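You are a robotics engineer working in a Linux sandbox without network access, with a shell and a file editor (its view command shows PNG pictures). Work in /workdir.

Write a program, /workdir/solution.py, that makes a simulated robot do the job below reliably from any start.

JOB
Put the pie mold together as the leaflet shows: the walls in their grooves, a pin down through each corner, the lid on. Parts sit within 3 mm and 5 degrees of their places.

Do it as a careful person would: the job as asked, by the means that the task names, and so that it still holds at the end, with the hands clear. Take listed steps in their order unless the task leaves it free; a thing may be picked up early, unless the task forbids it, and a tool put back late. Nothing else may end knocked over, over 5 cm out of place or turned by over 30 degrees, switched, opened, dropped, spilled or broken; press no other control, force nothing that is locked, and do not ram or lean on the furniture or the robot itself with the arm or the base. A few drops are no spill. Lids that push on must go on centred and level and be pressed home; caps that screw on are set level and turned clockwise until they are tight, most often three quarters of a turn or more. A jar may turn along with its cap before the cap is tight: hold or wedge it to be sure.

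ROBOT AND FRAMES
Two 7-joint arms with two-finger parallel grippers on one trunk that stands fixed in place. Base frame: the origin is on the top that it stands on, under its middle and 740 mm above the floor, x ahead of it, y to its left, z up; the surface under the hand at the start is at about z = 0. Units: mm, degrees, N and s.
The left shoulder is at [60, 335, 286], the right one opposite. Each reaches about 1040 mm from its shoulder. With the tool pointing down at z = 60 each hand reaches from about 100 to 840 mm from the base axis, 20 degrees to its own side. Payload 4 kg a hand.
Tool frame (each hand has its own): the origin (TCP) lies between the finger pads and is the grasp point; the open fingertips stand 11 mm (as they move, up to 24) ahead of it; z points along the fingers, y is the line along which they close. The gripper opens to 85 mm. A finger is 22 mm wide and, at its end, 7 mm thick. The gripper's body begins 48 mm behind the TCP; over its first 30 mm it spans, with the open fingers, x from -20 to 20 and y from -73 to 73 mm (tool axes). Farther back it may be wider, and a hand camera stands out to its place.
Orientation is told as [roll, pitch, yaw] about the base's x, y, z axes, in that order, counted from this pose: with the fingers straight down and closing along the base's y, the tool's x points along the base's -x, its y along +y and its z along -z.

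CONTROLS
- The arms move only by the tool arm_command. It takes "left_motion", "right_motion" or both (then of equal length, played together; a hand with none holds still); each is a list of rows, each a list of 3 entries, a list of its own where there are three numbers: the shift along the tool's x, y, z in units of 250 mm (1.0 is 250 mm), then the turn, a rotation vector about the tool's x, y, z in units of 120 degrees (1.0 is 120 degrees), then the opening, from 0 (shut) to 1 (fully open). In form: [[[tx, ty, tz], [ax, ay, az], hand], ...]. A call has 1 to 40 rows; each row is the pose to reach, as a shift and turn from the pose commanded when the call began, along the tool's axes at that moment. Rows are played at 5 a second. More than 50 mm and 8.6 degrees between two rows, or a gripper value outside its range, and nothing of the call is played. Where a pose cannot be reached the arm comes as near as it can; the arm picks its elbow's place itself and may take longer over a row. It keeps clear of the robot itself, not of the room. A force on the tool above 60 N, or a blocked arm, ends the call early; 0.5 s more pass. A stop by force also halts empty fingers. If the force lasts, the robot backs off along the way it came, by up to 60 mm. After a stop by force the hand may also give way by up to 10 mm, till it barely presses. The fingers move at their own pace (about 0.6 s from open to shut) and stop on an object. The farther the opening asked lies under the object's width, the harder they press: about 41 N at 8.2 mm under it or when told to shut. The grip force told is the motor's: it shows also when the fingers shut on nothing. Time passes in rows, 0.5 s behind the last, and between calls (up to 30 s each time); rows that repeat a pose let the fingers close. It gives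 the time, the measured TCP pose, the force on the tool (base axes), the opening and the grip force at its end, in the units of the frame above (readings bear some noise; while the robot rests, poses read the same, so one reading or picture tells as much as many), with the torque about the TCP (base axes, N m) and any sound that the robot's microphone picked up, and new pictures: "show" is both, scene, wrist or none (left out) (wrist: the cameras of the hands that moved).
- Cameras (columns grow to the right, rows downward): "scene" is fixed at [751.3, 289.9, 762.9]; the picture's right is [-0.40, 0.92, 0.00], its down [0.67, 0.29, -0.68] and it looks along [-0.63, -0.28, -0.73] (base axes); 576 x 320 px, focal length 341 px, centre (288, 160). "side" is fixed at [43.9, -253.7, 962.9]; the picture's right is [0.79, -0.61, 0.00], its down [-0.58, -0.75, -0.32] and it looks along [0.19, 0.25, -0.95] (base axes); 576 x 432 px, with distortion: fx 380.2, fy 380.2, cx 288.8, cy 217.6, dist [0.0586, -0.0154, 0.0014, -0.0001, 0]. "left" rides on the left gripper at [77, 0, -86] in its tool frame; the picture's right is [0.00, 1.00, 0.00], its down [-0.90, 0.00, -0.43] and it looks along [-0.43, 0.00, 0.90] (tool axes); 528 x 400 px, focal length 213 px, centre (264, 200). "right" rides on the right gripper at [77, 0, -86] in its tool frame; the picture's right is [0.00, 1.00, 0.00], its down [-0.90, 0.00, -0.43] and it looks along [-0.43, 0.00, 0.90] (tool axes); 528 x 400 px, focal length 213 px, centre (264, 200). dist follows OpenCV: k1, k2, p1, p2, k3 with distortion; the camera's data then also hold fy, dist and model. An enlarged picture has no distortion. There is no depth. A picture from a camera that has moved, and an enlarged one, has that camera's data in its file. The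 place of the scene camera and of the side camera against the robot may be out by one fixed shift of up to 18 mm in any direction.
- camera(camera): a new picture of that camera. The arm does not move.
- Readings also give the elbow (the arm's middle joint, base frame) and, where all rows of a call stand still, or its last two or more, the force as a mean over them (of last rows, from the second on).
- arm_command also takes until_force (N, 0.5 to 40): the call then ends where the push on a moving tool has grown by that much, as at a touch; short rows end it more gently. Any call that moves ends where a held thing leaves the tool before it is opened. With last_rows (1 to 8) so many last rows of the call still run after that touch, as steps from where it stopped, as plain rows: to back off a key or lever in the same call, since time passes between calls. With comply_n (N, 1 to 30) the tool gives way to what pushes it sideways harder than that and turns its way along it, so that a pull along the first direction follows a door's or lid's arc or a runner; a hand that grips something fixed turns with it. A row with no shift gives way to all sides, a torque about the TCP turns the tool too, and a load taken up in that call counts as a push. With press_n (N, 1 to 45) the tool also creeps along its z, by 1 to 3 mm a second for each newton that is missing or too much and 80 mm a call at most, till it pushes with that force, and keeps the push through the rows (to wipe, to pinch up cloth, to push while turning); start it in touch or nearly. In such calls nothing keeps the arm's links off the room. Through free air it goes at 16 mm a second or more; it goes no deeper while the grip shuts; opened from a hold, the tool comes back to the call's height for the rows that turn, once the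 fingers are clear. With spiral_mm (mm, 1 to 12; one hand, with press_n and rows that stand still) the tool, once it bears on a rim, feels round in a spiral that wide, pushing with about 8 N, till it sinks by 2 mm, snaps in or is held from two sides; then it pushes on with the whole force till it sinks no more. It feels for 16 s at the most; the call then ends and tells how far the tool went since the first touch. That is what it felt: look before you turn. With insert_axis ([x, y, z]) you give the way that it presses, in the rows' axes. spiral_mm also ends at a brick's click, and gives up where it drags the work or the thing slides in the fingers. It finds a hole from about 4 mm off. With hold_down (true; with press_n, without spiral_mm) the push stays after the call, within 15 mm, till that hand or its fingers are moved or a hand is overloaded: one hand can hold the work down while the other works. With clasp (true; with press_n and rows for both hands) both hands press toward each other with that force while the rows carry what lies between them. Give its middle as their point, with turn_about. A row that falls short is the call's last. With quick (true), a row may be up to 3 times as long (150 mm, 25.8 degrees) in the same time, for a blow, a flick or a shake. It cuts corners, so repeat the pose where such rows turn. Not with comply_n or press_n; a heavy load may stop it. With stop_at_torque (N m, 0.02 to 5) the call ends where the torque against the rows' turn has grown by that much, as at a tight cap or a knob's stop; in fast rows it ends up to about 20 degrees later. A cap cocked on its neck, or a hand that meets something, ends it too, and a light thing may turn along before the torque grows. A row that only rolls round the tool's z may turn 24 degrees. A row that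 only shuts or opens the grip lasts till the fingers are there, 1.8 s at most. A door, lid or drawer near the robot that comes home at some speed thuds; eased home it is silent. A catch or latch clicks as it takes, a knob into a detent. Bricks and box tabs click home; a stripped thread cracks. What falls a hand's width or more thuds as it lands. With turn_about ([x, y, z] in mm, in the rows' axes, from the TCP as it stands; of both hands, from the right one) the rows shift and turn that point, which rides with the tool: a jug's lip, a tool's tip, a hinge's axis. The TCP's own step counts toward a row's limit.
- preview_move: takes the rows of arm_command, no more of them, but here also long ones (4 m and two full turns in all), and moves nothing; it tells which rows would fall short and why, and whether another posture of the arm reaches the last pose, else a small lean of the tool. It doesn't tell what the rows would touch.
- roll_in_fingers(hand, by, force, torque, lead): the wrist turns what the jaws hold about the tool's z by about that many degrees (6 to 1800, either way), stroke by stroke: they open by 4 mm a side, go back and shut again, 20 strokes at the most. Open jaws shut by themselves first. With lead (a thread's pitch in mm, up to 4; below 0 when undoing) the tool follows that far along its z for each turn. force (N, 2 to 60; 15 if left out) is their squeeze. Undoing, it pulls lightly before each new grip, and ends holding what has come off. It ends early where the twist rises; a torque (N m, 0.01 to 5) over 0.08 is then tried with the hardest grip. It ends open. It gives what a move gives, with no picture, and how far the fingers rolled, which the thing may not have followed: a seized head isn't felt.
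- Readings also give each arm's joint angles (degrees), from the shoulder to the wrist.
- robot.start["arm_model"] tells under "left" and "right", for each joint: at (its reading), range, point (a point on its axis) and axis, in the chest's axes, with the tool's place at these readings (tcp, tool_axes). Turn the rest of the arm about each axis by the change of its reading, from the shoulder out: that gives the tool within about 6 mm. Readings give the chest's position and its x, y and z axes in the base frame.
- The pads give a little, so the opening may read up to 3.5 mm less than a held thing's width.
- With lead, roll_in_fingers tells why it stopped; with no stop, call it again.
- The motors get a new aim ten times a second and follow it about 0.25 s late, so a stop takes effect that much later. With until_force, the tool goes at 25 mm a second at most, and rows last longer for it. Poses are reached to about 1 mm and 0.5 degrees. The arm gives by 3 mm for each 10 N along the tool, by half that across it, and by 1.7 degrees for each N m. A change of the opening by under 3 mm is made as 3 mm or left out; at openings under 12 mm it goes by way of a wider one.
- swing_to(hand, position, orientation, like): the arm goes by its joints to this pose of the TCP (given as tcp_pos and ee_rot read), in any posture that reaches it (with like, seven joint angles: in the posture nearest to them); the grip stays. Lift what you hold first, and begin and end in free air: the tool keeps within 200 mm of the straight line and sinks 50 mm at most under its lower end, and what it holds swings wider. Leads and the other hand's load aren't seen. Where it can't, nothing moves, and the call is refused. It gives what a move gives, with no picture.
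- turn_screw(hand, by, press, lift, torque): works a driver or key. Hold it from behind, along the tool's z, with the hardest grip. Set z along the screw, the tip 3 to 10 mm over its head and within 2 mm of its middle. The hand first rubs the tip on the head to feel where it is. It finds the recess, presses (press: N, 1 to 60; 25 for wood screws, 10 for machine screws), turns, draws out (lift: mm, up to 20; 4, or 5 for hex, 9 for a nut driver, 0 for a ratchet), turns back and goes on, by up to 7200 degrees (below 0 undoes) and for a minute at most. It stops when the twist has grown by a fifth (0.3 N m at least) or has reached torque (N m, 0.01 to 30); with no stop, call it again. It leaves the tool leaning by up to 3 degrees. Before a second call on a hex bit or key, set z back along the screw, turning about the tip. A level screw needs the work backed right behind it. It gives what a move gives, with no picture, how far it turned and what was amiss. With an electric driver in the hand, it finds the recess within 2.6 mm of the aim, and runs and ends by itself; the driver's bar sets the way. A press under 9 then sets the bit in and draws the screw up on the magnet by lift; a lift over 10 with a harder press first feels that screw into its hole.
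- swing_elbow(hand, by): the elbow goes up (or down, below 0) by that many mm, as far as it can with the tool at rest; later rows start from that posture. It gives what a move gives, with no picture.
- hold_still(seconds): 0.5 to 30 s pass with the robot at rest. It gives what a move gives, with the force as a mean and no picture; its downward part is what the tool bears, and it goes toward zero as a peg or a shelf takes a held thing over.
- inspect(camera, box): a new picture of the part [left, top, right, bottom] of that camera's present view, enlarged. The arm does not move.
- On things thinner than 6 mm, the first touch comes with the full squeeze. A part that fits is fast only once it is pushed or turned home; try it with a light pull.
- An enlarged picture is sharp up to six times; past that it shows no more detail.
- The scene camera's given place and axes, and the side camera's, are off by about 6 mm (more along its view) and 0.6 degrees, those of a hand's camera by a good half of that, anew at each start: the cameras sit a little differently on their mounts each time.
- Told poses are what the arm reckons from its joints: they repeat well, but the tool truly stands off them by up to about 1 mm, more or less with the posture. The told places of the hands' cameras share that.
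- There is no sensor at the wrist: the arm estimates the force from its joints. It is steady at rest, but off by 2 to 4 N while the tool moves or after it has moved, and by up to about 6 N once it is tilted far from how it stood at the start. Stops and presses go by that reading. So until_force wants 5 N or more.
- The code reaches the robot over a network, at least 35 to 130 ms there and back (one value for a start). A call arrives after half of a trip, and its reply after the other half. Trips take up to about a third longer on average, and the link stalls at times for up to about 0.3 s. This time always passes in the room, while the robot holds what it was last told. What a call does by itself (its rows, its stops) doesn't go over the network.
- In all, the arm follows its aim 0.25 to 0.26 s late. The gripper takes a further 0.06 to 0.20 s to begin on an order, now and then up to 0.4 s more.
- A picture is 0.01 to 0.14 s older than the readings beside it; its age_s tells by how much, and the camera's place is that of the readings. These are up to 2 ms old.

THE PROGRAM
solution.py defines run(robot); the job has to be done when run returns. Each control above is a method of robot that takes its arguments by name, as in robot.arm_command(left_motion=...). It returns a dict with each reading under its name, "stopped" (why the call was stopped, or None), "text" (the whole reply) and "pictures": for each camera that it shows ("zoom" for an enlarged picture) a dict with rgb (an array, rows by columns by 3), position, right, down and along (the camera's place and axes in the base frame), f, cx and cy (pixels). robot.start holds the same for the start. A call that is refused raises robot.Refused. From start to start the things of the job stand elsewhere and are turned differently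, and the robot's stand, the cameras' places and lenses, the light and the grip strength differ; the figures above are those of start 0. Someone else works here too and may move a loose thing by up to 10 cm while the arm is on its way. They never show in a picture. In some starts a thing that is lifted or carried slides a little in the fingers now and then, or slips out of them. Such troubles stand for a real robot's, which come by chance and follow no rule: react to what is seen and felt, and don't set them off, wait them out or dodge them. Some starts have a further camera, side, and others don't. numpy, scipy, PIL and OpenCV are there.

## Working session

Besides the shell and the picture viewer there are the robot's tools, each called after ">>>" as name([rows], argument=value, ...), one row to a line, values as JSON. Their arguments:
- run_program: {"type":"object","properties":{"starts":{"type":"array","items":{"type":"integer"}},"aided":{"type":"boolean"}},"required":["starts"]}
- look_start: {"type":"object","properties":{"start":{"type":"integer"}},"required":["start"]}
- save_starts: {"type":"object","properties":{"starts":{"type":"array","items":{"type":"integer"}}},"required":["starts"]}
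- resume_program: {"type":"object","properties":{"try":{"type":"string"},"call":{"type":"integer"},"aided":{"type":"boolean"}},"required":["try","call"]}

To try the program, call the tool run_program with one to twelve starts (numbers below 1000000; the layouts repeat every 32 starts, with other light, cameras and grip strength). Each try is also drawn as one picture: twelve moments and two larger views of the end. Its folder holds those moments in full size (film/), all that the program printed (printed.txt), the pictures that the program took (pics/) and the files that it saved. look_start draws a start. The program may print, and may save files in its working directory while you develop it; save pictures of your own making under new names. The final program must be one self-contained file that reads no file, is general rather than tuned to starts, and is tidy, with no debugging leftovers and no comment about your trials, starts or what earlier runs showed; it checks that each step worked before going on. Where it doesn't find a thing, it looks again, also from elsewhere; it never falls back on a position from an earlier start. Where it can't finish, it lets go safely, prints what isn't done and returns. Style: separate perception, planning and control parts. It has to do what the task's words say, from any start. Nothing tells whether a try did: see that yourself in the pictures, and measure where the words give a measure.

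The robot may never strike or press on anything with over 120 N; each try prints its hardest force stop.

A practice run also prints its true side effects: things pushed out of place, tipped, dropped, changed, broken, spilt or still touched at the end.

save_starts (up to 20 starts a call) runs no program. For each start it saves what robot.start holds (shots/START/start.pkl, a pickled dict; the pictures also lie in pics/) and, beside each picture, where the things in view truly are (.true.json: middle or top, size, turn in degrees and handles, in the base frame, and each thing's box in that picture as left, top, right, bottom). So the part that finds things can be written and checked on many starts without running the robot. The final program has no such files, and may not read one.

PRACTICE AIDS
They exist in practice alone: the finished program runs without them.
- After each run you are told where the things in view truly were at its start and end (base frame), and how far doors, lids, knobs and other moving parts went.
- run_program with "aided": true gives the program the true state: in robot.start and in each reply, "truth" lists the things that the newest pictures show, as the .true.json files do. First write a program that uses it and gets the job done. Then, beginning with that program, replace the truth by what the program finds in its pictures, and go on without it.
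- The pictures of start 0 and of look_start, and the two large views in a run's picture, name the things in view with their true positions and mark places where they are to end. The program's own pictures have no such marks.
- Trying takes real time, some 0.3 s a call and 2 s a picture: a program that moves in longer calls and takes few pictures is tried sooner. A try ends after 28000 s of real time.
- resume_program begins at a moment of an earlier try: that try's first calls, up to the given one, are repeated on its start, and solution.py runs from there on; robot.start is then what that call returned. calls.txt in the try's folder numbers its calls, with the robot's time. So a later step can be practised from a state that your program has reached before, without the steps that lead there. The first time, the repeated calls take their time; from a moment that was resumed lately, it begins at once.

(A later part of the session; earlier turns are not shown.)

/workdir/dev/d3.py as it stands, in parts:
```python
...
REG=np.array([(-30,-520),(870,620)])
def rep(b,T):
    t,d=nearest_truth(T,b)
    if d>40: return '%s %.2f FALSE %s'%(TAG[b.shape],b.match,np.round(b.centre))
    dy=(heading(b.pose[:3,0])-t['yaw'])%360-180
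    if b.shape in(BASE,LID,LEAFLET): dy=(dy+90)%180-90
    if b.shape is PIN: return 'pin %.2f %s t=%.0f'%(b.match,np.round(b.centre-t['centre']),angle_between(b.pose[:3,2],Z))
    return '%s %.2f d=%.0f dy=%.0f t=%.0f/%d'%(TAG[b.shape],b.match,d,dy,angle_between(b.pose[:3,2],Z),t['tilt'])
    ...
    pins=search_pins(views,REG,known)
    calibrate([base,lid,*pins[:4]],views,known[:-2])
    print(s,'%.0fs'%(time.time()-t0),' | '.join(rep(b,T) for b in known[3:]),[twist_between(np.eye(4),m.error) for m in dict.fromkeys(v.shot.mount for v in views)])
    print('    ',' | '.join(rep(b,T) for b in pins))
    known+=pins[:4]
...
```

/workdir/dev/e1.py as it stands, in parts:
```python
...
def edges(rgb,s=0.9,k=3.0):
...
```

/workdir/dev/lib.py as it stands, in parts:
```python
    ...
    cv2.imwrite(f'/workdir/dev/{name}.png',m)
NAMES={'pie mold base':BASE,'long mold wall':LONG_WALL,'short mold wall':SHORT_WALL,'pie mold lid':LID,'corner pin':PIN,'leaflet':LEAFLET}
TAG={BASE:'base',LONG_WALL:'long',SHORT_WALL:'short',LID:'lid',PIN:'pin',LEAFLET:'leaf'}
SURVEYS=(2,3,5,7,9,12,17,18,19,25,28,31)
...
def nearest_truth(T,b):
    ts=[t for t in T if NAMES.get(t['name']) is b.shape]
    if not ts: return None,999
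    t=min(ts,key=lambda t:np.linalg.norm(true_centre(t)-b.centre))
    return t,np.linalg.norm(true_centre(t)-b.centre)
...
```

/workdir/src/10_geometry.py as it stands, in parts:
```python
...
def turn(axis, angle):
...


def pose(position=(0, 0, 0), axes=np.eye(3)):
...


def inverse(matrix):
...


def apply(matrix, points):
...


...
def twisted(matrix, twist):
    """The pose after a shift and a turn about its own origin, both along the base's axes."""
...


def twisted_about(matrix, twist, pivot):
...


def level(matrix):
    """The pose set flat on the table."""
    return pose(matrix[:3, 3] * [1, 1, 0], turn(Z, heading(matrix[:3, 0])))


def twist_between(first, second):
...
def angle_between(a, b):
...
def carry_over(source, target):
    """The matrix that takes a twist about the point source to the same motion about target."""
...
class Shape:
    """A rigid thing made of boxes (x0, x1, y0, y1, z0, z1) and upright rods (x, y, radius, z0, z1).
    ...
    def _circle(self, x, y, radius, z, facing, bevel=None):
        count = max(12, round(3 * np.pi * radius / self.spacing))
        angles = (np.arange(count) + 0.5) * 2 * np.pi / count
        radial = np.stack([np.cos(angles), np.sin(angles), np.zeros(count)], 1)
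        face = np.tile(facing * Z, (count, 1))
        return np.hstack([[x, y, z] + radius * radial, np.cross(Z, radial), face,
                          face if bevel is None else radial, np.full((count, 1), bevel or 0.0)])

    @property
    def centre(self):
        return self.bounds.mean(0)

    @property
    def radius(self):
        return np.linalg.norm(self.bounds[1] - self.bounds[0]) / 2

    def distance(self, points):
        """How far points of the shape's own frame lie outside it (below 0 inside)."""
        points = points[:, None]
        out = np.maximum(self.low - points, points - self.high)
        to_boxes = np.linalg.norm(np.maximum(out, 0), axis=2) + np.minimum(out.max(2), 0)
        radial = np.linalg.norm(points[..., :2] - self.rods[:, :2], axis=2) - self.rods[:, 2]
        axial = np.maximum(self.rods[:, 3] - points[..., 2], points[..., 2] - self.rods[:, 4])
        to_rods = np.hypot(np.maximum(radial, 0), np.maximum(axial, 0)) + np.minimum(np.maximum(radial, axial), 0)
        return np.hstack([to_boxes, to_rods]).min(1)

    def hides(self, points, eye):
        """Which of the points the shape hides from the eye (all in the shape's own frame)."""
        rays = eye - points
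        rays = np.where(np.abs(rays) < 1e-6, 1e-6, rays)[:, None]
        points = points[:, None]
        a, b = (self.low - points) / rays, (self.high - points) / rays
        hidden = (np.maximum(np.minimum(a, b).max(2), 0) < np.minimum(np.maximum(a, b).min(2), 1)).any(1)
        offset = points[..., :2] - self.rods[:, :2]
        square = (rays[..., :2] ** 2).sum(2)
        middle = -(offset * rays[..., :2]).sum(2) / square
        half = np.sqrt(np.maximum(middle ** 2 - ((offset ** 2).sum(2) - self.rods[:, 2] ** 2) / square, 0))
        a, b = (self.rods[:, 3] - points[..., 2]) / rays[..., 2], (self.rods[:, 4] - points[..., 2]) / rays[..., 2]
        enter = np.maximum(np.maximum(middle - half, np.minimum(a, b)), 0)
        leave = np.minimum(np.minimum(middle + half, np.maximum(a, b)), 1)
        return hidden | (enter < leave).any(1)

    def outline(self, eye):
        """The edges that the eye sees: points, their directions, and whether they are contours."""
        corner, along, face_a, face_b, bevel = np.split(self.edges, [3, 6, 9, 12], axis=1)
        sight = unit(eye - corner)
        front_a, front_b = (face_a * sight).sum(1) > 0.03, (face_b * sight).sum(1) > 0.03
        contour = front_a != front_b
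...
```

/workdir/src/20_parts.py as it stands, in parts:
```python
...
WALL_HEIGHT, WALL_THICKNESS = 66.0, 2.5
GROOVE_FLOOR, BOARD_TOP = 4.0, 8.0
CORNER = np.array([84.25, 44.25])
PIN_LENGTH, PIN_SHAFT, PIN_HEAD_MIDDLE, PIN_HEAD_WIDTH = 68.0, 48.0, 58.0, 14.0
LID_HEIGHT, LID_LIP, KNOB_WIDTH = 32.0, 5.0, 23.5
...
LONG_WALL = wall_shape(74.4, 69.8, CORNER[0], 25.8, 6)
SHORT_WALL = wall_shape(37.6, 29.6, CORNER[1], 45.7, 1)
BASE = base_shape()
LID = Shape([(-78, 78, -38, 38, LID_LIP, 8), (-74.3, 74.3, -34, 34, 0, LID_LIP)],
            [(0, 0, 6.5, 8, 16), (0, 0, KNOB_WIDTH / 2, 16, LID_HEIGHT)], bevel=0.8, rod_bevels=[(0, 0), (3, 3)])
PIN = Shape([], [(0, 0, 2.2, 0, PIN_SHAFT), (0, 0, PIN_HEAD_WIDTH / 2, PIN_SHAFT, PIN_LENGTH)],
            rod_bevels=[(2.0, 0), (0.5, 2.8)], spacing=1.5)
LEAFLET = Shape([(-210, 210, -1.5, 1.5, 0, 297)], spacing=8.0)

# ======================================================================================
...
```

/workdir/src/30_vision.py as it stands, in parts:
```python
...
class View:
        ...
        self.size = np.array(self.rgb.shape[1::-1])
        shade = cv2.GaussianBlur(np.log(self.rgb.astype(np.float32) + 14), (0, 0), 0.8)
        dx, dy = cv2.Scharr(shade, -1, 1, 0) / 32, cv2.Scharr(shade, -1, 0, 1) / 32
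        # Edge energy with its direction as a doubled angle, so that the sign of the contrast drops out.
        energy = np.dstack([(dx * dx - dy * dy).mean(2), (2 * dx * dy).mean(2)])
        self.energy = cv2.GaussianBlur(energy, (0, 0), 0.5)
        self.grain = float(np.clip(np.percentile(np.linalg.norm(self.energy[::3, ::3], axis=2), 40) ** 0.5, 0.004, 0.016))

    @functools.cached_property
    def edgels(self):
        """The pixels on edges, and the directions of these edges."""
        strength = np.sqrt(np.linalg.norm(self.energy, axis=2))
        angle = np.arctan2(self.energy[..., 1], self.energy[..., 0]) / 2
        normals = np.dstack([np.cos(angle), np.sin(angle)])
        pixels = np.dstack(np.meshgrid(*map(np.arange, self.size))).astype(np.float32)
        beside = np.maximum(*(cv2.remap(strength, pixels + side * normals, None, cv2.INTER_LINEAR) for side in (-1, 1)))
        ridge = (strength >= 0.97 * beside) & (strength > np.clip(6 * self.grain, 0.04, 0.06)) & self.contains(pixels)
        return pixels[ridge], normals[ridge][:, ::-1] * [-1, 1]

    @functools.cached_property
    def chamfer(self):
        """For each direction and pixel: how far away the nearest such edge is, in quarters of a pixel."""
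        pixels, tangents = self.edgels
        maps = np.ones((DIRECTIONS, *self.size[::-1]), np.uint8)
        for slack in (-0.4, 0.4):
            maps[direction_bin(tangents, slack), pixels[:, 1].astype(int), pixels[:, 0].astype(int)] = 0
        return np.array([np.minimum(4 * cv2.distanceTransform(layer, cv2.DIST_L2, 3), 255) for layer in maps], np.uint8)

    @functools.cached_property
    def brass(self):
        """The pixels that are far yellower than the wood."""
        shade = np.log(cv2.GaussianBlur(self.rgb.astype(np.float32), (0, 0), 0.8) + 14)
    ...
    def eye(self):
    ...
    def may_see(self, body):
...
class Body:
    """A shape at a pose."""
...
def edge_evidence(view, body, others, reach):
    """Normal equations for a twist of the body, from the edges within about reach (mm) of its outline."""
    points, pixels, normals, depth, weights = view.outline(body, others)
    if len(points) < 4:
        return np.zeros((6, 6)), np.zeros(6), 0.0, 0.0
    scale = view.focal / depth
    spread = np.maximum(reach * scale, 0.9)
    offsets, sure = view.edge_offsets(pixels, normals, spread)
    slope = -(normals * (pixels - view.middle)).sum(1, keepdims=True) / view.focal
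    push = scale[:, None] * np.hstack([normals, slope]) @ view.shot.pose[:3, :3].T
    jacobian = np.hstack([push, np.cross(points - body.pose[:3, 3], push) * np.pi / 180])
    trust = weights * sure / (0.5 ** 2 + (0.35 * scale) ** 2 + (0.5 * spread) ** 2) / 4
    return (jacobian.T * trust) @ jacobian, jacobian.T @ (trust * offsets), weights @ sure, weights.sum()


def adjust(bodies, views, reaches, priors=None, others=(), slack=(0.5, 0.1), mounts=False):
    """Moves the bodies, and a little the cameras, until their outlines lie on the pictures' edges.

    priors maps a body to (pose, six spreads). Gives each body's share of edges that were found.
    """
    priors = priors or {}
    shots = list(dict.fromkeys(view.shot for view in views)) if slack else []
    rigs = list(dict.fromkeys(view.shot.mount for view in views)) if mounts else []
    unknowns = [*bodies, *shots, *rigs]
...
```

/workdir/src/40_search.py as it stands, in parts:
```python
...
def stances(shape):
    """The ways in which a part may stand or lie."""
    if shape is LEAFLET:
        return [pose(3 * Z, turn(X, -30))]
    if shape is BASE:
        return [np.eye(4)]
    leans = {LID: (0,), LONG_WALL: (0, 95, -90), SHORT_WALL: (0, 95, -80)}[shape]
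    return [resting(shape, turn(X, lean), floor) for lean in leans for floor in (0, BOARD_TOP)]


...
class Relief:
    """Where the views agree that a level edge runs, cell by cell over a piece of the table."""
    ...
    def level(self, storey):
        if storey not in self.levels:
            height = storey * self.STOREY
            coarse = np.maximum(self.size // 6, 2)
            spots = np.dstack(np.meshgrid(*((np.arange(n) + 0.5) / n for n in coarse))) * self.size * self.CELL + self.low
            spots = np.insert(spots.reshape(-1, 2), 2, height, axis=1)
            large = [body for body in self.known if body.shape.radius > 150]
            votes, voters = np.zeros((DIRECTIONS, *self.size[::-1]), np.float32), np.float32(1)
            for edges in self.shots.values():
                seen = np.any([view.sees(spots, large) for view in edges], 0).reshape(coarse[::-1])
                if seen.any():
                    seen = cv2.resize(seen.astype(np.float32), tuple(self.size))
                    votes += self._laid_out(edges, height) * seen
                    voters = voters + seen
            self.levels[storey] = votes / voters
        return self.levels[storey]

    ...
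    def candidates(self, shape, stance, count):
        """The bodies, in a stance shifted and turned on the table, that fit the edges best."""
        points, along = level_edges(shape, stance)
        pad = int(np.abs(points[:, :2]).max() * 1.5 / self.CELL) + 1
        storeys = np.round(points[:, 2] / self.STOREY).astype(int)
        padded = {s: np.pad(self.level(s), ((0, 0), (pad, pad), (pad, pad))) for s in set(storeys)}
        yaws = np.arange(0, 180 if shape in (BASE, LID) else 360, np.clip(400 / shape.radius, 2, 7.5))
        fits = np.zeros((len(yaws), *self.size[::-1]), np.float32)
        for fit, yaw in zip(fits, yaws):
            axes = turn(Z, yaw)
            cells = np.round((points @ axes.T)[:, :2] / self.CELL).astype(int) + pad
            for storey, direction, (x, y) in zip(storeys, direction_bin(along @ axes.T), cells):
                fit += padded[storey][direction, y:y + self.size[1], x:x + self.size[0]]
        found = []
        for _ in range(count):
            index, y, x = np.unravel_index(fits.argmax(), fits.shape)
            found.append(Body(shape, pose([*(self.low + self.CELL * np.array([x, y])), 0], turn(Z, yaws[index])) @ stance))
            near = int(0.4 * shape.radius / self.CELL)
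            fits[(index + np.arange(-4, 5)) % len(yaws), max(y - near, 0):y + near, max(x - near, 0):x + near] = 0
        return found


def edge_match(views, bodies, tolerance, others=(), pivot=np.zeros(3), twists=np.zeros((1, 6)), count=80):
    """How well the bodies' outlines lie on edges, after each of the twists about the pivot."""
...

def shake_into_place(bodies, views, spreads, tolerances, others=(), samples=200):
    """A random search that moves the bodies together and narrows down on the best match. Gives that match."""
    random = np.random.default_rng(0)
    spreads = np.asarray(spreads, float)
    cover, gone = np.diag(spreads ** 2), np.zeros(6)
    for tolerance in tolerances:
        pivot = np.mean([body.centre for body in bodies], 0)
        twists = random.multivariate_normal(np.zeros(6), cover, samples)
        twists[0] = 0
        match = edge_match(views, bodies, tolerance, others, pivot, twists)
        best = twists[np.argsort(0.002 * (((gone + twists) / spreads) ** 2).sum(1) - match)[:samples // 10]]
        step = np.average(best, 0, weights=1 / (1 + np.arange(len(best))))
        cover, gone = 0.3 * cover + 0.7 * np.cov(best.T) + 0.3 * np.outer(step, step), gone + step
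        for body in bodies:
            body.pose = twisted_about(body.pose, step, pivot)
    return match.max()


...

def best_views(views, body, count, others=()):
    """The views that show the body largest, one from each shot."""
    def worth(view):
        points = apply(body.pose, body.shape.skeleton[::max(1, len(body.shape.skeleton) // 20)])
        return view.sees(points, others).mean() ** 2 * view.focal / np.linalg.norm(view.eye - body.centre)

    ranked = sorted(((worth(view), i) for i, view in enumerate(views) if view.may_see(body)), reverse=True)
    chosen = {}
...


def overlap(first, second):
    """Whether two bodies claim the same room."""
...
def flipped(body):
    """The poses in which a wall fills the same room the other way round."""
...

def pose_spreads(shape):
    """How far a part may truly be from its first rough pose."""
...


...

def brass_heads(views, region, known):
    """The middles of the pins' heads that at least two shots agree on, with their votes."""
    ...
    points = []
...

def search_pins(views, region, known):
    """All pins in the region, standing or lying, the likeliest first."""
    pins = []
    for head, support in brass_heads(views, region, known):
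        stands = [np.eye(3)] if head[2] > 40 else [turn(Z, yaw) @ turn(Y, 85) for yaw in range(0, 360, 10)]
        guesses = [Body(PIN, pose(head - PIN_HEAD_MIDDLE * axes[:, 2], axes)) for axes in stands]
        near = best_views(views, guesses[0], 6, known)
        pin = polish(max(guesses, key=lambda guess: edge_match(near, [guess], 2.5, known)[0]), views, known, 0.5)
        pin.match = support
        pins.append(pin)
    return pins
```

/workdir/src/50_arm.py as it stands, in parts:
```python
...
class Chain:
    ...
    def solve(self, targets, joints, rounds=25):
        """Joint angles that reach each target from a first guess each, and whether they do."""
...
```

```bash
cd /workdir; python - <<'E'
p='/workdir/src/10_geometry.py'
s=open(p).read()
s=s.replace('''    def distance(self, points):
        """How far points of the shape's own''','''    @functools.cached_property
    def cloud(self):
        """Points all over the surface."""
        def span(start, end):
            return np.linspace(start, end, 2 + int((end - start) / (1.7 * self.spacing)))

        clouds = []
        for low, high in zip(self.low, self.high):
            grid = np.stack(np.meshgrid(*map(span, low, high)), -1).reshape(-1, 3)
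            clouds.append(grid[((grid == low) | (grid == high)).any(1)])
        for x, y, radius, z0, z1 in self.rods:
            clouds += [self._circle(x, y, radius, z, 1)[:, :3] for z in span(z0, z1)]
        return np.vstack(clouds)

    def distance(self, points):
        """How far points of the shape's own''')
s=s.replace('''def level(matrix):''','''def backed_off(tool, distance):
    return tool @ pose(-distance * Z)


def level(matrix):''')
open(p,'w').write(s)

p='/workdir/src/20_parts.py'
s=open(p).read()
s=s.replace('''LEAFLET = Shape([(-210, 210, -1.5, 1.5, 0, 297)], spacing=8.0)
''','''WALLS = (LONG_WALL, SHORT_WALL)
NAMES = {LONG_WALL: "long wall", SHORT_WALL: "short wall", PIN: "corner pin", LID: "lid"}

BOARD = Shape([(-100, 100, -105, 105, 0, BOARD_TOP)], bevel=1.0, spacing=6.0)
SOCKET = Shape([], [(0, 0, 10, 0, 26)], spacing=2.0)
LEAFLET = Shape([(-210, 210, -1.5, 1.5, 0, 297)], spacing=8.0)
EASEL = Shape([(-210, 210, 60, 195, 0, 100), (-210, 210, 110, 195, 100, 190)], spacing=12.0)
BACKDROP = Shape([(-420, 420, 235, 260, 0, 800)], spacing=20.0)


class Place:
    """Where a part belongs, in the frame of the mold's base; it may sit there turned by any of turns."""

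    def __init__(self, shape, position, yaw=0.0, turns=(0,)):
        self.shape, self.pose, self.turns = shape, pose(position, turn(Z, yaw)), turns


PLACES = [
    *(Place(LONG_WALL, (0, side * 36.25, GROOVE_FLOOR), 90 - 90 * side) for side in (1, -1)),
    *(Place(SHORT_WALL, (side * 76.25, 0, GROOVE_FLOOR), -90 * side) for side in (1, -1)),
    *(Place(PIN, (*(CORNER * sides), GROOVE_FLOOR + SHORT_WALL.knuckle_top[2] - PIN_SHAFT), turns=range(0, 360, 30))
      for sides in itertools.product((1, -1), repeat=2)),
    Place(LID, (0, 0, GROOVE_FLOOR + WALL_HEIGHT - LID_LIP), turns=(0, 180)),
]
''')
open(p,'w').write(s)

p='/workdir/src/30_vision.py'
s=open(p).read()
s=s.replace('''    def distance(self, points):
        return self.shape.distance(apply(inverse(self.pose), points))
''','''    @property
    def cloud(self):
        return apply(self.pose, self.shape.cloud)

    @property
    def corners(self):
        return apply(self.pose, list(itertools.product(*self.shape.bounds.T)))

    @property
    def lean(self):
        return angle_between(self.pose[:3, 2], Z)

    def clearance(self, points, enough=30.0):
        """How near the points come to the body (below 0 inside), up to enough."""
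        points = apply(inverse(self.pose), points)
        points = points[((points > self.shape.bounds[0] - enough) & (points < self.shape.bounds[1] + enough)).all(1)]
        return min(self.shape.distance(points).min(), enough) if len(points) else enough


class Belief:
    """Where a body is thought to be, and by how much (mm, degrees) that may be off along a frame's axes."""

    def __init__(self, anchor, spreads, frame=None):
        frame = pose(anchor[:3, 3]) if frame is None else frame
        self.anchor, self.pivot = anchor, frame[:3, 3]
        self.scatter = np.kron(np.eye(2), frame[:3, :3]) * np.asarray(spreads, float)

    def stiffness(self, point):
        """The inverse covariance of twists about the point."""
        root = np.linalg.inv(carry_over(self.pivot, point) @ self.scatter)
        return root.T @ root
''')
a=s.index('def adjust(')
s=s[:a]+'''def adjust(beliefs, views, reaches, others=(), cameras=False):
    """Moves the bodies (the keys of beliefs) until their outlines lie on the pictures' edges.

    With cameras, the cameras' mounts and, a little, each shot are moved too.
    """
    bodies = list(beliefs)
    shots = list(dict.fromkeys(view.shot for view in views)) if cameras else []
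    mounts = list(dict.fromkeys(shot.mount for shot in shots))
    slot = {item: slice(6 * i, 6 * i + 6) for i, item in enumerate([*bodies, *shots, *mounts])}
    scene = list(dict.fromkeys([*bodies, *others]))
    for reach in reaches:
        matrix, vector = np.zeros((6 * len(slot),) * 2), np.zeros(6 * len(slot))
        for view, body in itertools.product(views, bodies):
            if view.may_see(body):
                stiffness, pull = edge_evidence(view, body, scene, reach)
                camera = -carry_over(view.eye, body.pose[:3, 3]) @ np.kron(np.eye(2), view.shot.pose[:3, :3])
                links = [(slot[body], np.eye(6))] + [(slot[item], camera) for item in (view.shot, view.shot.mount) if item in slot]
                for rows, left in links:
                    vector[rows] += left.T @ pull
                    for columns, right in links:
                        matrix[rows, columns] += left.T @ stiffness @ right
        held = [(body, body.pose, belief) for body, belief in beliefs.items()]
        held += [(shot, shot.slack, Belief(np.eye(4), np.repeat((0.5, 0.1), 3))) for shot in shots]
        held += [(mount, mount.error, Belief(np.eye(4), (2.5, 2.5, 4.5, 0.4, 0.4, 0.4))) for mount in mounts]
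        for item, now, belief in held:
            stiffness = belief.stiffness(now[:3, 3])
            matrix[slot[item], slot[item]] += stiffness
            vector[slot[item]] += stiffness @ twist_between(now, belief.anchor)
        step = np.linalg.solve(matrix + 0.05 / (0.5 + reach) * np.eye(len(vector)), vector)
        for body in bodies:
            body.pose = twisted(body.pose, step[slot[body]])
        for shot in shots:
            shot.slack = twisted(shot.slack, step[slot[shot]])
        for mount in mounts:
            mount.error = twisted(mount.error, step[slot[mount]])
'''
s=s.replace("        return np.zeros((6, 6)), np.zeros(6), 0.0, 0.0","        return np.zeros((6, 6)), np.zeros(6)")
s=s.replace("jacobian.T @ (trust * offsets), weights @ sure, weights.sum()","jacobian.T @ (trust * offsets)")
open(p,'w').write(s)

p='/workdir/src/40_search.py'
s=open(p).read()
a=s.index('def shake_into_place'); b=s.index('def best_views')
s=s[:a]+'''def shake_into_place(bodies, views, belief, tolerances, others=(), samples=200):
    """A random search that moves the bodies together and narrows down on the best match. Gives that match."""
    random = np.random.default_rng(0)
    cover, gone, pivot = belief.scatter @ belief.scatter.T, np.zeros(6), belief.pivot
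    stiffness = belief.stiffness(pivot)
    for tolerance in tolerances:
        twists = random.multivariate_normal(np.zeros(6), cover, samples)
        twists[0] = 0
        match = edge_match(views, bodies, tolerance, others, pivot + gone[:3], twists)
        stray = (((gone + twists) @ stiffness) * (gone + twists)).sum(1)
        best = twists[np.argsort(0.002 * stray - match)[:samples // 10]]
        step = np.average(best, 0, weights=1 / (1 + np.arange(len(best))))
        for body in bodies:
            body.pose = twisted_about(body.pose, step, pivot + gone[:3])
        cover, gone = 0.3 * cover + 0.7 * np.cov(best.T) + 0.3 * np.outer(step, step), gone + step
    return match.max()


def calibrate(bodies, views, others):
    """Finds how the hands' cameras sit, and the bodies' places with it, from views of known bodies."""
    for shot in dict.fromkeys(view.shot for view in views):
        own = [view for view in views if view.shot is shot]
        copies = [Body(body.shape, body.pose) for body in bodies]
        if edge_match(own, copies, 10, others)[0] > 0.3:
            shake_into_place(copies, own, Belief(bodies[0].pose, (3, 3, 3, 0.15, 0.15, 0.35)), (4, 3, 2, 2, 1.5, 1), others, 300)
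            seen_from = bodies[0].pose @ inverse(copies[0].pose) @ shot.pose
            shot.slack = inverse(shot.told @ shot.mount.error) @ seen_from
    adjust({body: rough_belief(body, 3) for body in bodies}, views, (1.2,) * 3 + (1.0,) * 5, others, cameras=True)


'''+s[b:]
a=s.index('def pose_spreads'); b=s.index('def brass_heads')
s=s[:a]+'''def rough_belief(body, wide=1.0):
    """How far a thing on the table may truly be from a rough pose."""
    across, spin = 3 * wide, 200 / body.shape.radius * wide
    if body.shape in (BASE, BOARD):
        return Belief(level(body.pose), (across, across, 0.7, 0.1, 0.1, spin))
    if body.shape is PIN:
        lean = 1.5 if body.lean < 30 else 6.0
        return Belief(body.pose, (across, across, across, lean, lean, 6), pose(apply(body.pose, PIN_HEAD_MIDDLE * Z)))
    lean = {LEAFLET: 0.7, LID: 2.5}.get(body.shape, 6.0) * wide
    return Belief(body.pose, (across, across, across, lean, lean, spin), pose(body.centre))


def polish(body, views, others, belief=None, finest=1.0):
    """Fits a roughly placed body to the views and notes how well it matches."""
    belief = belief or rough_belief(body)
    views = best_views(views, body, 6, others) if len(views) > 4 else views
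    shake_into_place([body], views, belief, np.geomspace(3.5, 1.3 * finest, 7), others)
    adjust({body: belief}, views, finest * np.array([1.5, 1.2, 1, 1, 1]), others)
    body.match = edge_match(views, [body], 1.2 * finest, others)[0]
    return body


def right_way_round(body, views, others, finest=1.0):
    """The best fit of a wall among the ways round that it may be."""
    rivals = [polish(rival, views, others, finest=finest) for rival in flipped(body)] if body.shape in WALLS else []
    return max([body, *rivals], key=lambda rival: rival.match)


def search(shape, views, region, known, count=1, hints=()):
    """Up to count bodies of this shape in the region, the likeliest first, leaving out the known ones."""
    if shape is PIN:
        return search_pins(views, region, known)[:count]
    relief = Relief(views, region, known)
    guesses = [body for stance in stances(shape) for body in relief.candidates(shape, stance, 12 if shape is LEAFLET else 2 + 2 * count)]
    guesses += [Body(shape, hint.pose) for hint in hints if hint.shape is shape]
    guesses = [body for body in guesses if not any(overlap(body, other) for other in known if other.shape is not BOARD)]
    for body in guesses:
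        body.match = shake_into_place([body], best_views(views, body, 4, known), rough_belief(body), (3, 2), known, 120)
    guesses = [polish(body, views, known) for body in sorted(guesses, key=lambda body: -body.match)[:1 + 4 * count]]
    found = []
    while guesses and len(found) < count:
        found.append(right_way_round(max(guesses, key=lambda body: body.match), views, known))
        guesses = [body for body in guesses if not overlap(body, found[-1])]
    return found


'''+s[b:]
s=s.replace('''    if shape is BASE:
        return [np.eye(4)]''','''    if shape in (BASE, BOARD):
        return [np.eye(4)]''')
s=s.replace("180 if shape in (BASE, LID) else 360","180 if shape in (BASE, BOARD, LID) else 360")
s=s.replace("body.shape.radius > 150]","body.shape.bounds[1, 2] > 150]")
a=s.index('def search_pins')
s=s[:a]+'''def search_pins(views, region, known):
    """All pins in the region, standing or lying, the likeliest first, leaving out the known ones."""
    pins = []
    for head, support in brass_heads(views, region, known):
        stands = [np.eye(3)] if head[2] > 40 else [turn(Z, yaw) @ turn(Y, 85) for yaw in range(0, 360, 10)]
        guesses = [Body(PIN, pose(head - PIN_HEAD_MIDDLE * axes[:, 2], axes)) for axes in stands]
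        if not any(other.shape is PIN and other.clearance(head[None]) < 3 for other in known):
            near = best_views(views, guesses[0], 6, known)
            pin = max(guesses, key=lambda guess: edge_match(near, [guess], 2.5, known)[0])
            polish(pin, views, [*known, Body(SOCKET, pin.pose)] if pin.lean < 30 else known, rough_belief(pin, 0.4))
            pin.match = support
            pins.append(pin)
    return pins
'''
open(p,'w').write(s)
E
sed -i "s/^NAMES=/KINDS=/; s/NAMES\.get/KINDS.get/; s/'leaflet':LEAFLET}/'leaflet':LEAFLET,'mold parts board':BOARD}/; s/LEAFLET:'leaf'}/LEAFLET:'leaf',BOARD:'board'}/" dev/lib.py
python - <<'E'
p='/workdir/dev/d3.py'
s=open(p).read()
s=s.replace("calibrate([base,lid,*pins[:4]],views,known[:-2])","boards=search(BOARD,views,REG,known,2);calibrate([base,lid,*boards,*pins[:4]],views,known[:-2]);known+=boards;pins=search_pins(views,REG,known)")
s=s.replace("for b in pins))","for b in pins[:5]))").replace("(BASE,LID,LEAFLET)","(BASE,LID,LEAFLET,BOARD)")
open(p,'w').write(s)
E
(python dev/d3.py 2 3 5 7 9 12 > /tmp/a.txt 2>&1 &  python dev/d3.py 17 18 19 25 28 31 > /tmp/b.txt 2>&1; wait); cat /tmp/a.txt /tmp/b.txt | sed 's/array//g'
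```

```text
2 20s leaf 0.49 d=19 dy=0 t=30/0 | base 0.40 d=1 dy=-0 t=0/0 | lid 0.56 d=2 dy=0 t=1/0 | board 0.46 d=13 dy=0 t=0/0 | board 0.31 d=13 dy=-0 t=0/0 [([-1.  , -1.85,  1.1 , -0.13,  0.11,  0.09]), ([-4.82, -1.79, -3.05,  0.39,  0.13,  0.02])]
     pin 0.88 [1. 1. 2.] t=1 | pin 0.87 [-1. -0. -0.] t=2 | pin 0.87 [ 0. -1. -0.] t=2 | pin 0.78 [-0.  1.  1.] t=1
    34s long 0.48 d=1 dy=0 t=0/0 | long 0.48 d=3 dy=0 t=5/5 | long 0.32 FALSE [290. 329.  10.]
    44s short 0.53 d=1 dy=-1 t=1/0 | short 0.52 d=1 dy=-0 t=79/80 | short 0.39 FALSE [295. 351.  13.]
3 17s leaf 0.63 d=7 dy=-0 t=31/0 | base 0.42 d=2 dy=0 t=0/0 | lid 0.45 d=2 dy=1 t=4/5 | board 0.42 d=13 dy=0 t=0/0 | board 0.40 d=12 dy=0 t=0/0 [([-2.4 , -1.08, -3.5 ,  0.12,  0.13,  0.01]), ([ 6.06,  1.74, -4.28,  0.19, -0.16, -0.35])]
     pin 0.88 [-0. -1.  1.] t=1 | pin 0.87 [-0. -1. -0.] t=2 | pin 0.87 [ 0. -2. -0.] t=2 | pin 0.75 [-1. -1.  2.] t=1
    30s long 0.59 d=3 dy=1 t=3/0 | long 0.53 d=3 dy=0 t=0/0 | long 0.33 FALSE [264. 349.   2.]
    40s short 0.57 FALSE [293. 349.   2.] | short 0.56 d=2 dy=0 t=1/0 | short 0.49 d=3 dy=-0 t=1/0
5 19s leaf 0.55 d=2 dy=0 t=30/0 | base 0.46 d=2 dy=0 t=0/0 | lid 0.43 d=8 dy=0 t=1/0 | board 0.48 d=12 dy=0 t=0/0 | board 0.35 d=13 dy=0 t=0/0 [([ 1.38, -2.32, -6.4 ,  0.14,  0.05, -0.13]), ([-0.  ,  3.46, -0.73,  0.27,  0.1 ,  0.22])]
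     pin 0.88 [-1.  1. -0.] t=1 | pin 0.88 [-1. -0.  0.] t=2 | pin 0.78 [-1. -0.  0.] t=1 | pin 0.77 [-1.  0. -1.] t=1 | pin 0.40 FALSE [  77. -496.    9.]
    32s long 0.49 d=9 dy=-180 t=95/96 | long 0.46 d=1 dy=0 t=0/0
    42s short 0.59 FALSE [248. 383.   2.] | short 0.45 d=2 dy=0 t=0/0 | short 0.39 d=2 dy=-0 t=1/0
7 19s leaf 0.57 d=6 dy=-0 t=30/0 | base 0.49 d=1 dy=0 t=0/0 | lid 0.46 d=1 dy=0 t=1/0 | board 0.47 d=13 dy=-0 t=0/0 | board 0.44 d=13 dy=-0 t=0/0 [([ 0.79, -2.39, -4.2 ,  0.08, -0.29,  0.12]), ([ 1.29, -0.21, -5.69, -0.32,  0.08, -0.22])]
     pin 0.87 [-1.  0.  1.] t=2 | pin 0.85 [ 0.  2. -0.] t=1 | pin 0.84 [-1.  1. -1.] t=1 | pin 0.78 [ 0.  2. -0.] t=1
    33s long 0.55 d=3 dy=-0 t=89/90 | long 0.53 d=2 dy=0 t=0/0
    45s short 0.57 FALSE [297. 352.   0.] | short 0.53 d=1 dy=0 t=1/0 | short 0.48 d=2 dy=-0 t=8/8
9 20s leaf 0.57 d=3 dy=-1 t=31/0 | base 0.57 d=2 dy=-0 t=0/0 | lid 0.62 d=3 dy=0 t=0/0 | board 0.54 d=12 dy=-0 t=0/0 | board 0.48 d=14 dy=-0 t=0/0 [([ 1.68,  1.35, -3.58, -0.02, -0.24, -0.21]), ([-0.39, -0.21, -8.61, -0.02, -0.14,  0.08])]
     pin 0.88 [ 1. -1. -0.] t=1 | pin 0.87 [ 0. -1.  1.] t=1 | pin 0.87 [-1. -1.  1.] t=3 | pin 0.81 [ 1. -0. -1.] t=1
    36s long 0.61 d=2 dy=-0 t=90/90 | long 0.49 d=1 dy=-0 t=0/0 | long 0.30 FALSE [356. 423.  39.]
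    48s short 0.51 d=3 dy=0 t=1/0 | short 0.47 d=3 dy=-0 t=101/101 | short 0.29 FALSE [296. 345.   6.]
12 21s leaf 0.62 d=9 dy=0 t=31/0 | base 0.50 d=1 dy=-0 t=0/0 | lid 0.55 d=1 dy=0 t=0/0 | board 0.47 d=13 dy=0 t=0/0 | board 0.43 d=13 dy=0 t=0/0 [([-0.17,  0.66, -2.85,  0.01,  0.36, -0.15]), ([-0.78, -0.34, -6.61,  0.07,  0.27, -0.03])]
     pin 0.88 [-1.  2. -0.] t=1 | pin 0.87 [ 0.  0. -0.] t=1 | pin 0.87 [-0. -0. -0.] t=2 | pin 0.77 [-1.  2. -0.] t=0
    35s long 0.46 d=9 dy=180 t=93/94 | long 0.44 d=2 dy=0 t=0/0
    48s short 0.50 d=1 dy=1 t=1/0 | short 0.48 d=1 dy=0 t=0/0 | short 0.48 FALSE [294. 339.  -2.]
17 20s leaf 0.66 d=3 dy=-0 t=30/0 | base 0.57 d=1 dy=0 t=0/0 | lid 0.58 d=2 dy=0 t=0/0 | board 0.50 d=13 dy=0 t=0/0 | board 0.49 d=13 dy=0 t=0/0 [([-1.06, -0.49,  2.7 , -0.05,  0.19, -0.22]), ([ 0.28, -0.97,  0.04,  0.04, -0.33,  0.58])]
     pin 0.87 [-1.  1.  1.] t=2 | pin 0.87 [-0. -1.  1.] t=2 | pin 0.87 [-1. -1.  1.] t=2 | pin 0.79 [-1.  1. -1.] t=0
    34s long 0.47 d=1 dy=-0 t=0/0 | long 0.46 d=2 dy=-0 t=101/101 | long 0.47 FALSE [ 484. -117.   24.]
    45s short 0.53 d=2 dy=0 t=79/80 | short 0.49 d=2 dy=0 t=89/89 | short 0.41 FALSE [487.  57.  40.]
18 23s leaf 0.62 d=3 dy=-0 t=30/0 | base 0.54 d=2 dy=-1 t=0/0 | lid 0.51 d=1 dy=-0 t=0/0 | board 0.49 d=14 dy=-0 t=0/0 | board 0.45 FALSE [ 393. -235.    5.] [([ 1.57,  2.98, -0.6 ,  0.09,  0.04,  0.17]), ([-1.91, -0.45, -1.01, -0.37,  0.08, -0.27])]
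     pin 0.90 [-1.  0. -1.] t=2 | pin 0.87 [ 1. -0. -2.] t=1 | pin 0.86 [ 2.  0. -2.] t=1 | pin 0.83 [ 1.  2. -2.] t=1 | pin 0.56 FALSE [ 10. 127.  88.]
    37s long 0.45 d=2 dy=-0 t=8/0 | long 0.39 d=10 dy=180 t=1/0 | long 0.33 FALSE [183.  37.  -0.]
    49s short 0.54 d=2 dy=-0 t=1/0 | short 0.45 FALSE [779.  38.   4.] | short 0.45 d=2 dy=0 t=0/0
19 20s leaf 0.58 d=6 dy=-0 t=29/0 | base 0.48 d=1 dy=0 t=0/0 | lid 0.46 d=1 dy=-0 t=4/4 | board 0.41 FALSE [295. 261.   4.] | board 0.40 d=13 dy=0 t=0/0 [([ 3.23, -2.13, -2.1 , -0.09,  0.15, -0.16]), ([-3.16,  1.69,  0.24, -0.1 ,  0.07,  0.14])]
     pin 0.87 [ 0.  1. -0.] t=0 | pin 0.85 [-0. -1. -1.] t=2 | pin 0.82 [ 0.  1. -2.] t=1 | pin 0.78 [ 0. -1. -1.] t=2 | pin 0.40 FALSE [112. 620.  14.]
    33s long 0.55 d=1 dy=1 t=0/0 | long 0.48 d=9 dy=179 t=95/96
    44s short 0.55 FALSE [296. 283.   1.] | short 0.48 d=3 dy=-1 t=78/80 | short 0.45 d=2 dy=-0 t=1/0
25 19s leaf 0.72 d=4 dy=0 t=31/0 | base 0.57 d=1 dy=0 t=0/0 | lid 0.58 d=1 dy=-0 t=5/5 | board 0.52 d=13 dy=-0 t=0/0 | board 0.46 d=13 dy=-0 t=0/0 [([-2.5 ,  3.6 , -2.7 ,  0.38,  0.18, -0.09]), ([-1.01,  1.97, -6.76, -0.01,  0.08,  0.26])]
     pin 0.87 [-1. -1. -0.] t=3 | pin 0.86 [ 0. -1. -0.] t=2 | pin 0.83 [ 0.  0. -0.] t=1 | pin 0.78 [-0.  2. -0.] t=1
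    34s long 0.60 d=2 dy=-0 t=1/0 | long 0.47 d=2 dy=-0 t=1/0 | long 0.33 FALSE [264. 330.   9.]
    46s short 0.49 d=2 dy=-0 t=0/0 | short 0.46 d=1 dy=-0 t=15/15 | short 0.35 FALSE [302. 352.   9.]
28 33s leaf 0.65 d=9 dy=0 t=30/0 | base 0.46 d=5 dy=-0 t=0/0 | lid 0.52 d=6 dy=-0 t=0/0 | board 0.39 FALSE [ 295. -206.    4.] | board 0.37 d=14 dy=90 t=0/0 [([ 1.88,  0.65, -7.31,  0.01, -0.25,  0.25]), ([ 3.67, -2.47, -5.55, -0.18, -0.23,  0.36])]
     pin 0.86 [ 0. -4. -0.] t=1 | pin 0.86 [ 1. -6. -1.] t=3 | pin 0.69 [ 4.  3. -8.] t=4 | pin 0.68 [ 5.  1. -9.] t=2 | pin 0.51 [-10.   6.  -3.] t=93
    49s long 0.41 d=4 dy=-180 t=2/0 | long 0.36 d=12 dy=-2 t=3/0 | long 0.34 d=36 dy=3 t=90/0
    62s short 0.50 d=6 dy=0 t=2/0 | short 0.47 d=6 dy=-0 t=82/83 | short 0.50 FALSE [294. 291.   2.]
31 21s leaf 0.56 d=3 dy=0 t=30/0 | base 0.48 d=1 dy=0 t=0/0 | lid 0.45 d=0 dy=-1 t=1/0 | board 0.51 d=13 dy=-0 t=0/0 | board 0.29 d=13 dy=0 t=0/0 [([ 3.95,  0.96, -5.13, -0.43, -0.12,  0.26]), ([-1.46,  2.39, -1.13,  0.3 ,  0.06,  0.45])]
     pin 0.87 [-1.  0.  0.] t=2 | pin 0.87 [-1.  0. -0.] t=1 | pin 0.87 [ 0.  1. -0.] t=1 | pin 0.79 [-0.  1. -1.] t=0
    35s long 0.56 d=2 dy=0 t=2/0 | long 0.47 d=1 dy=-0 t=0/0
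    46s short 0.49 d=1 dy=0 t=70/72 | short 0.37 FALSE [486.  63.  42.] | short 0.31 FALSE [470. -78.  30.]
```

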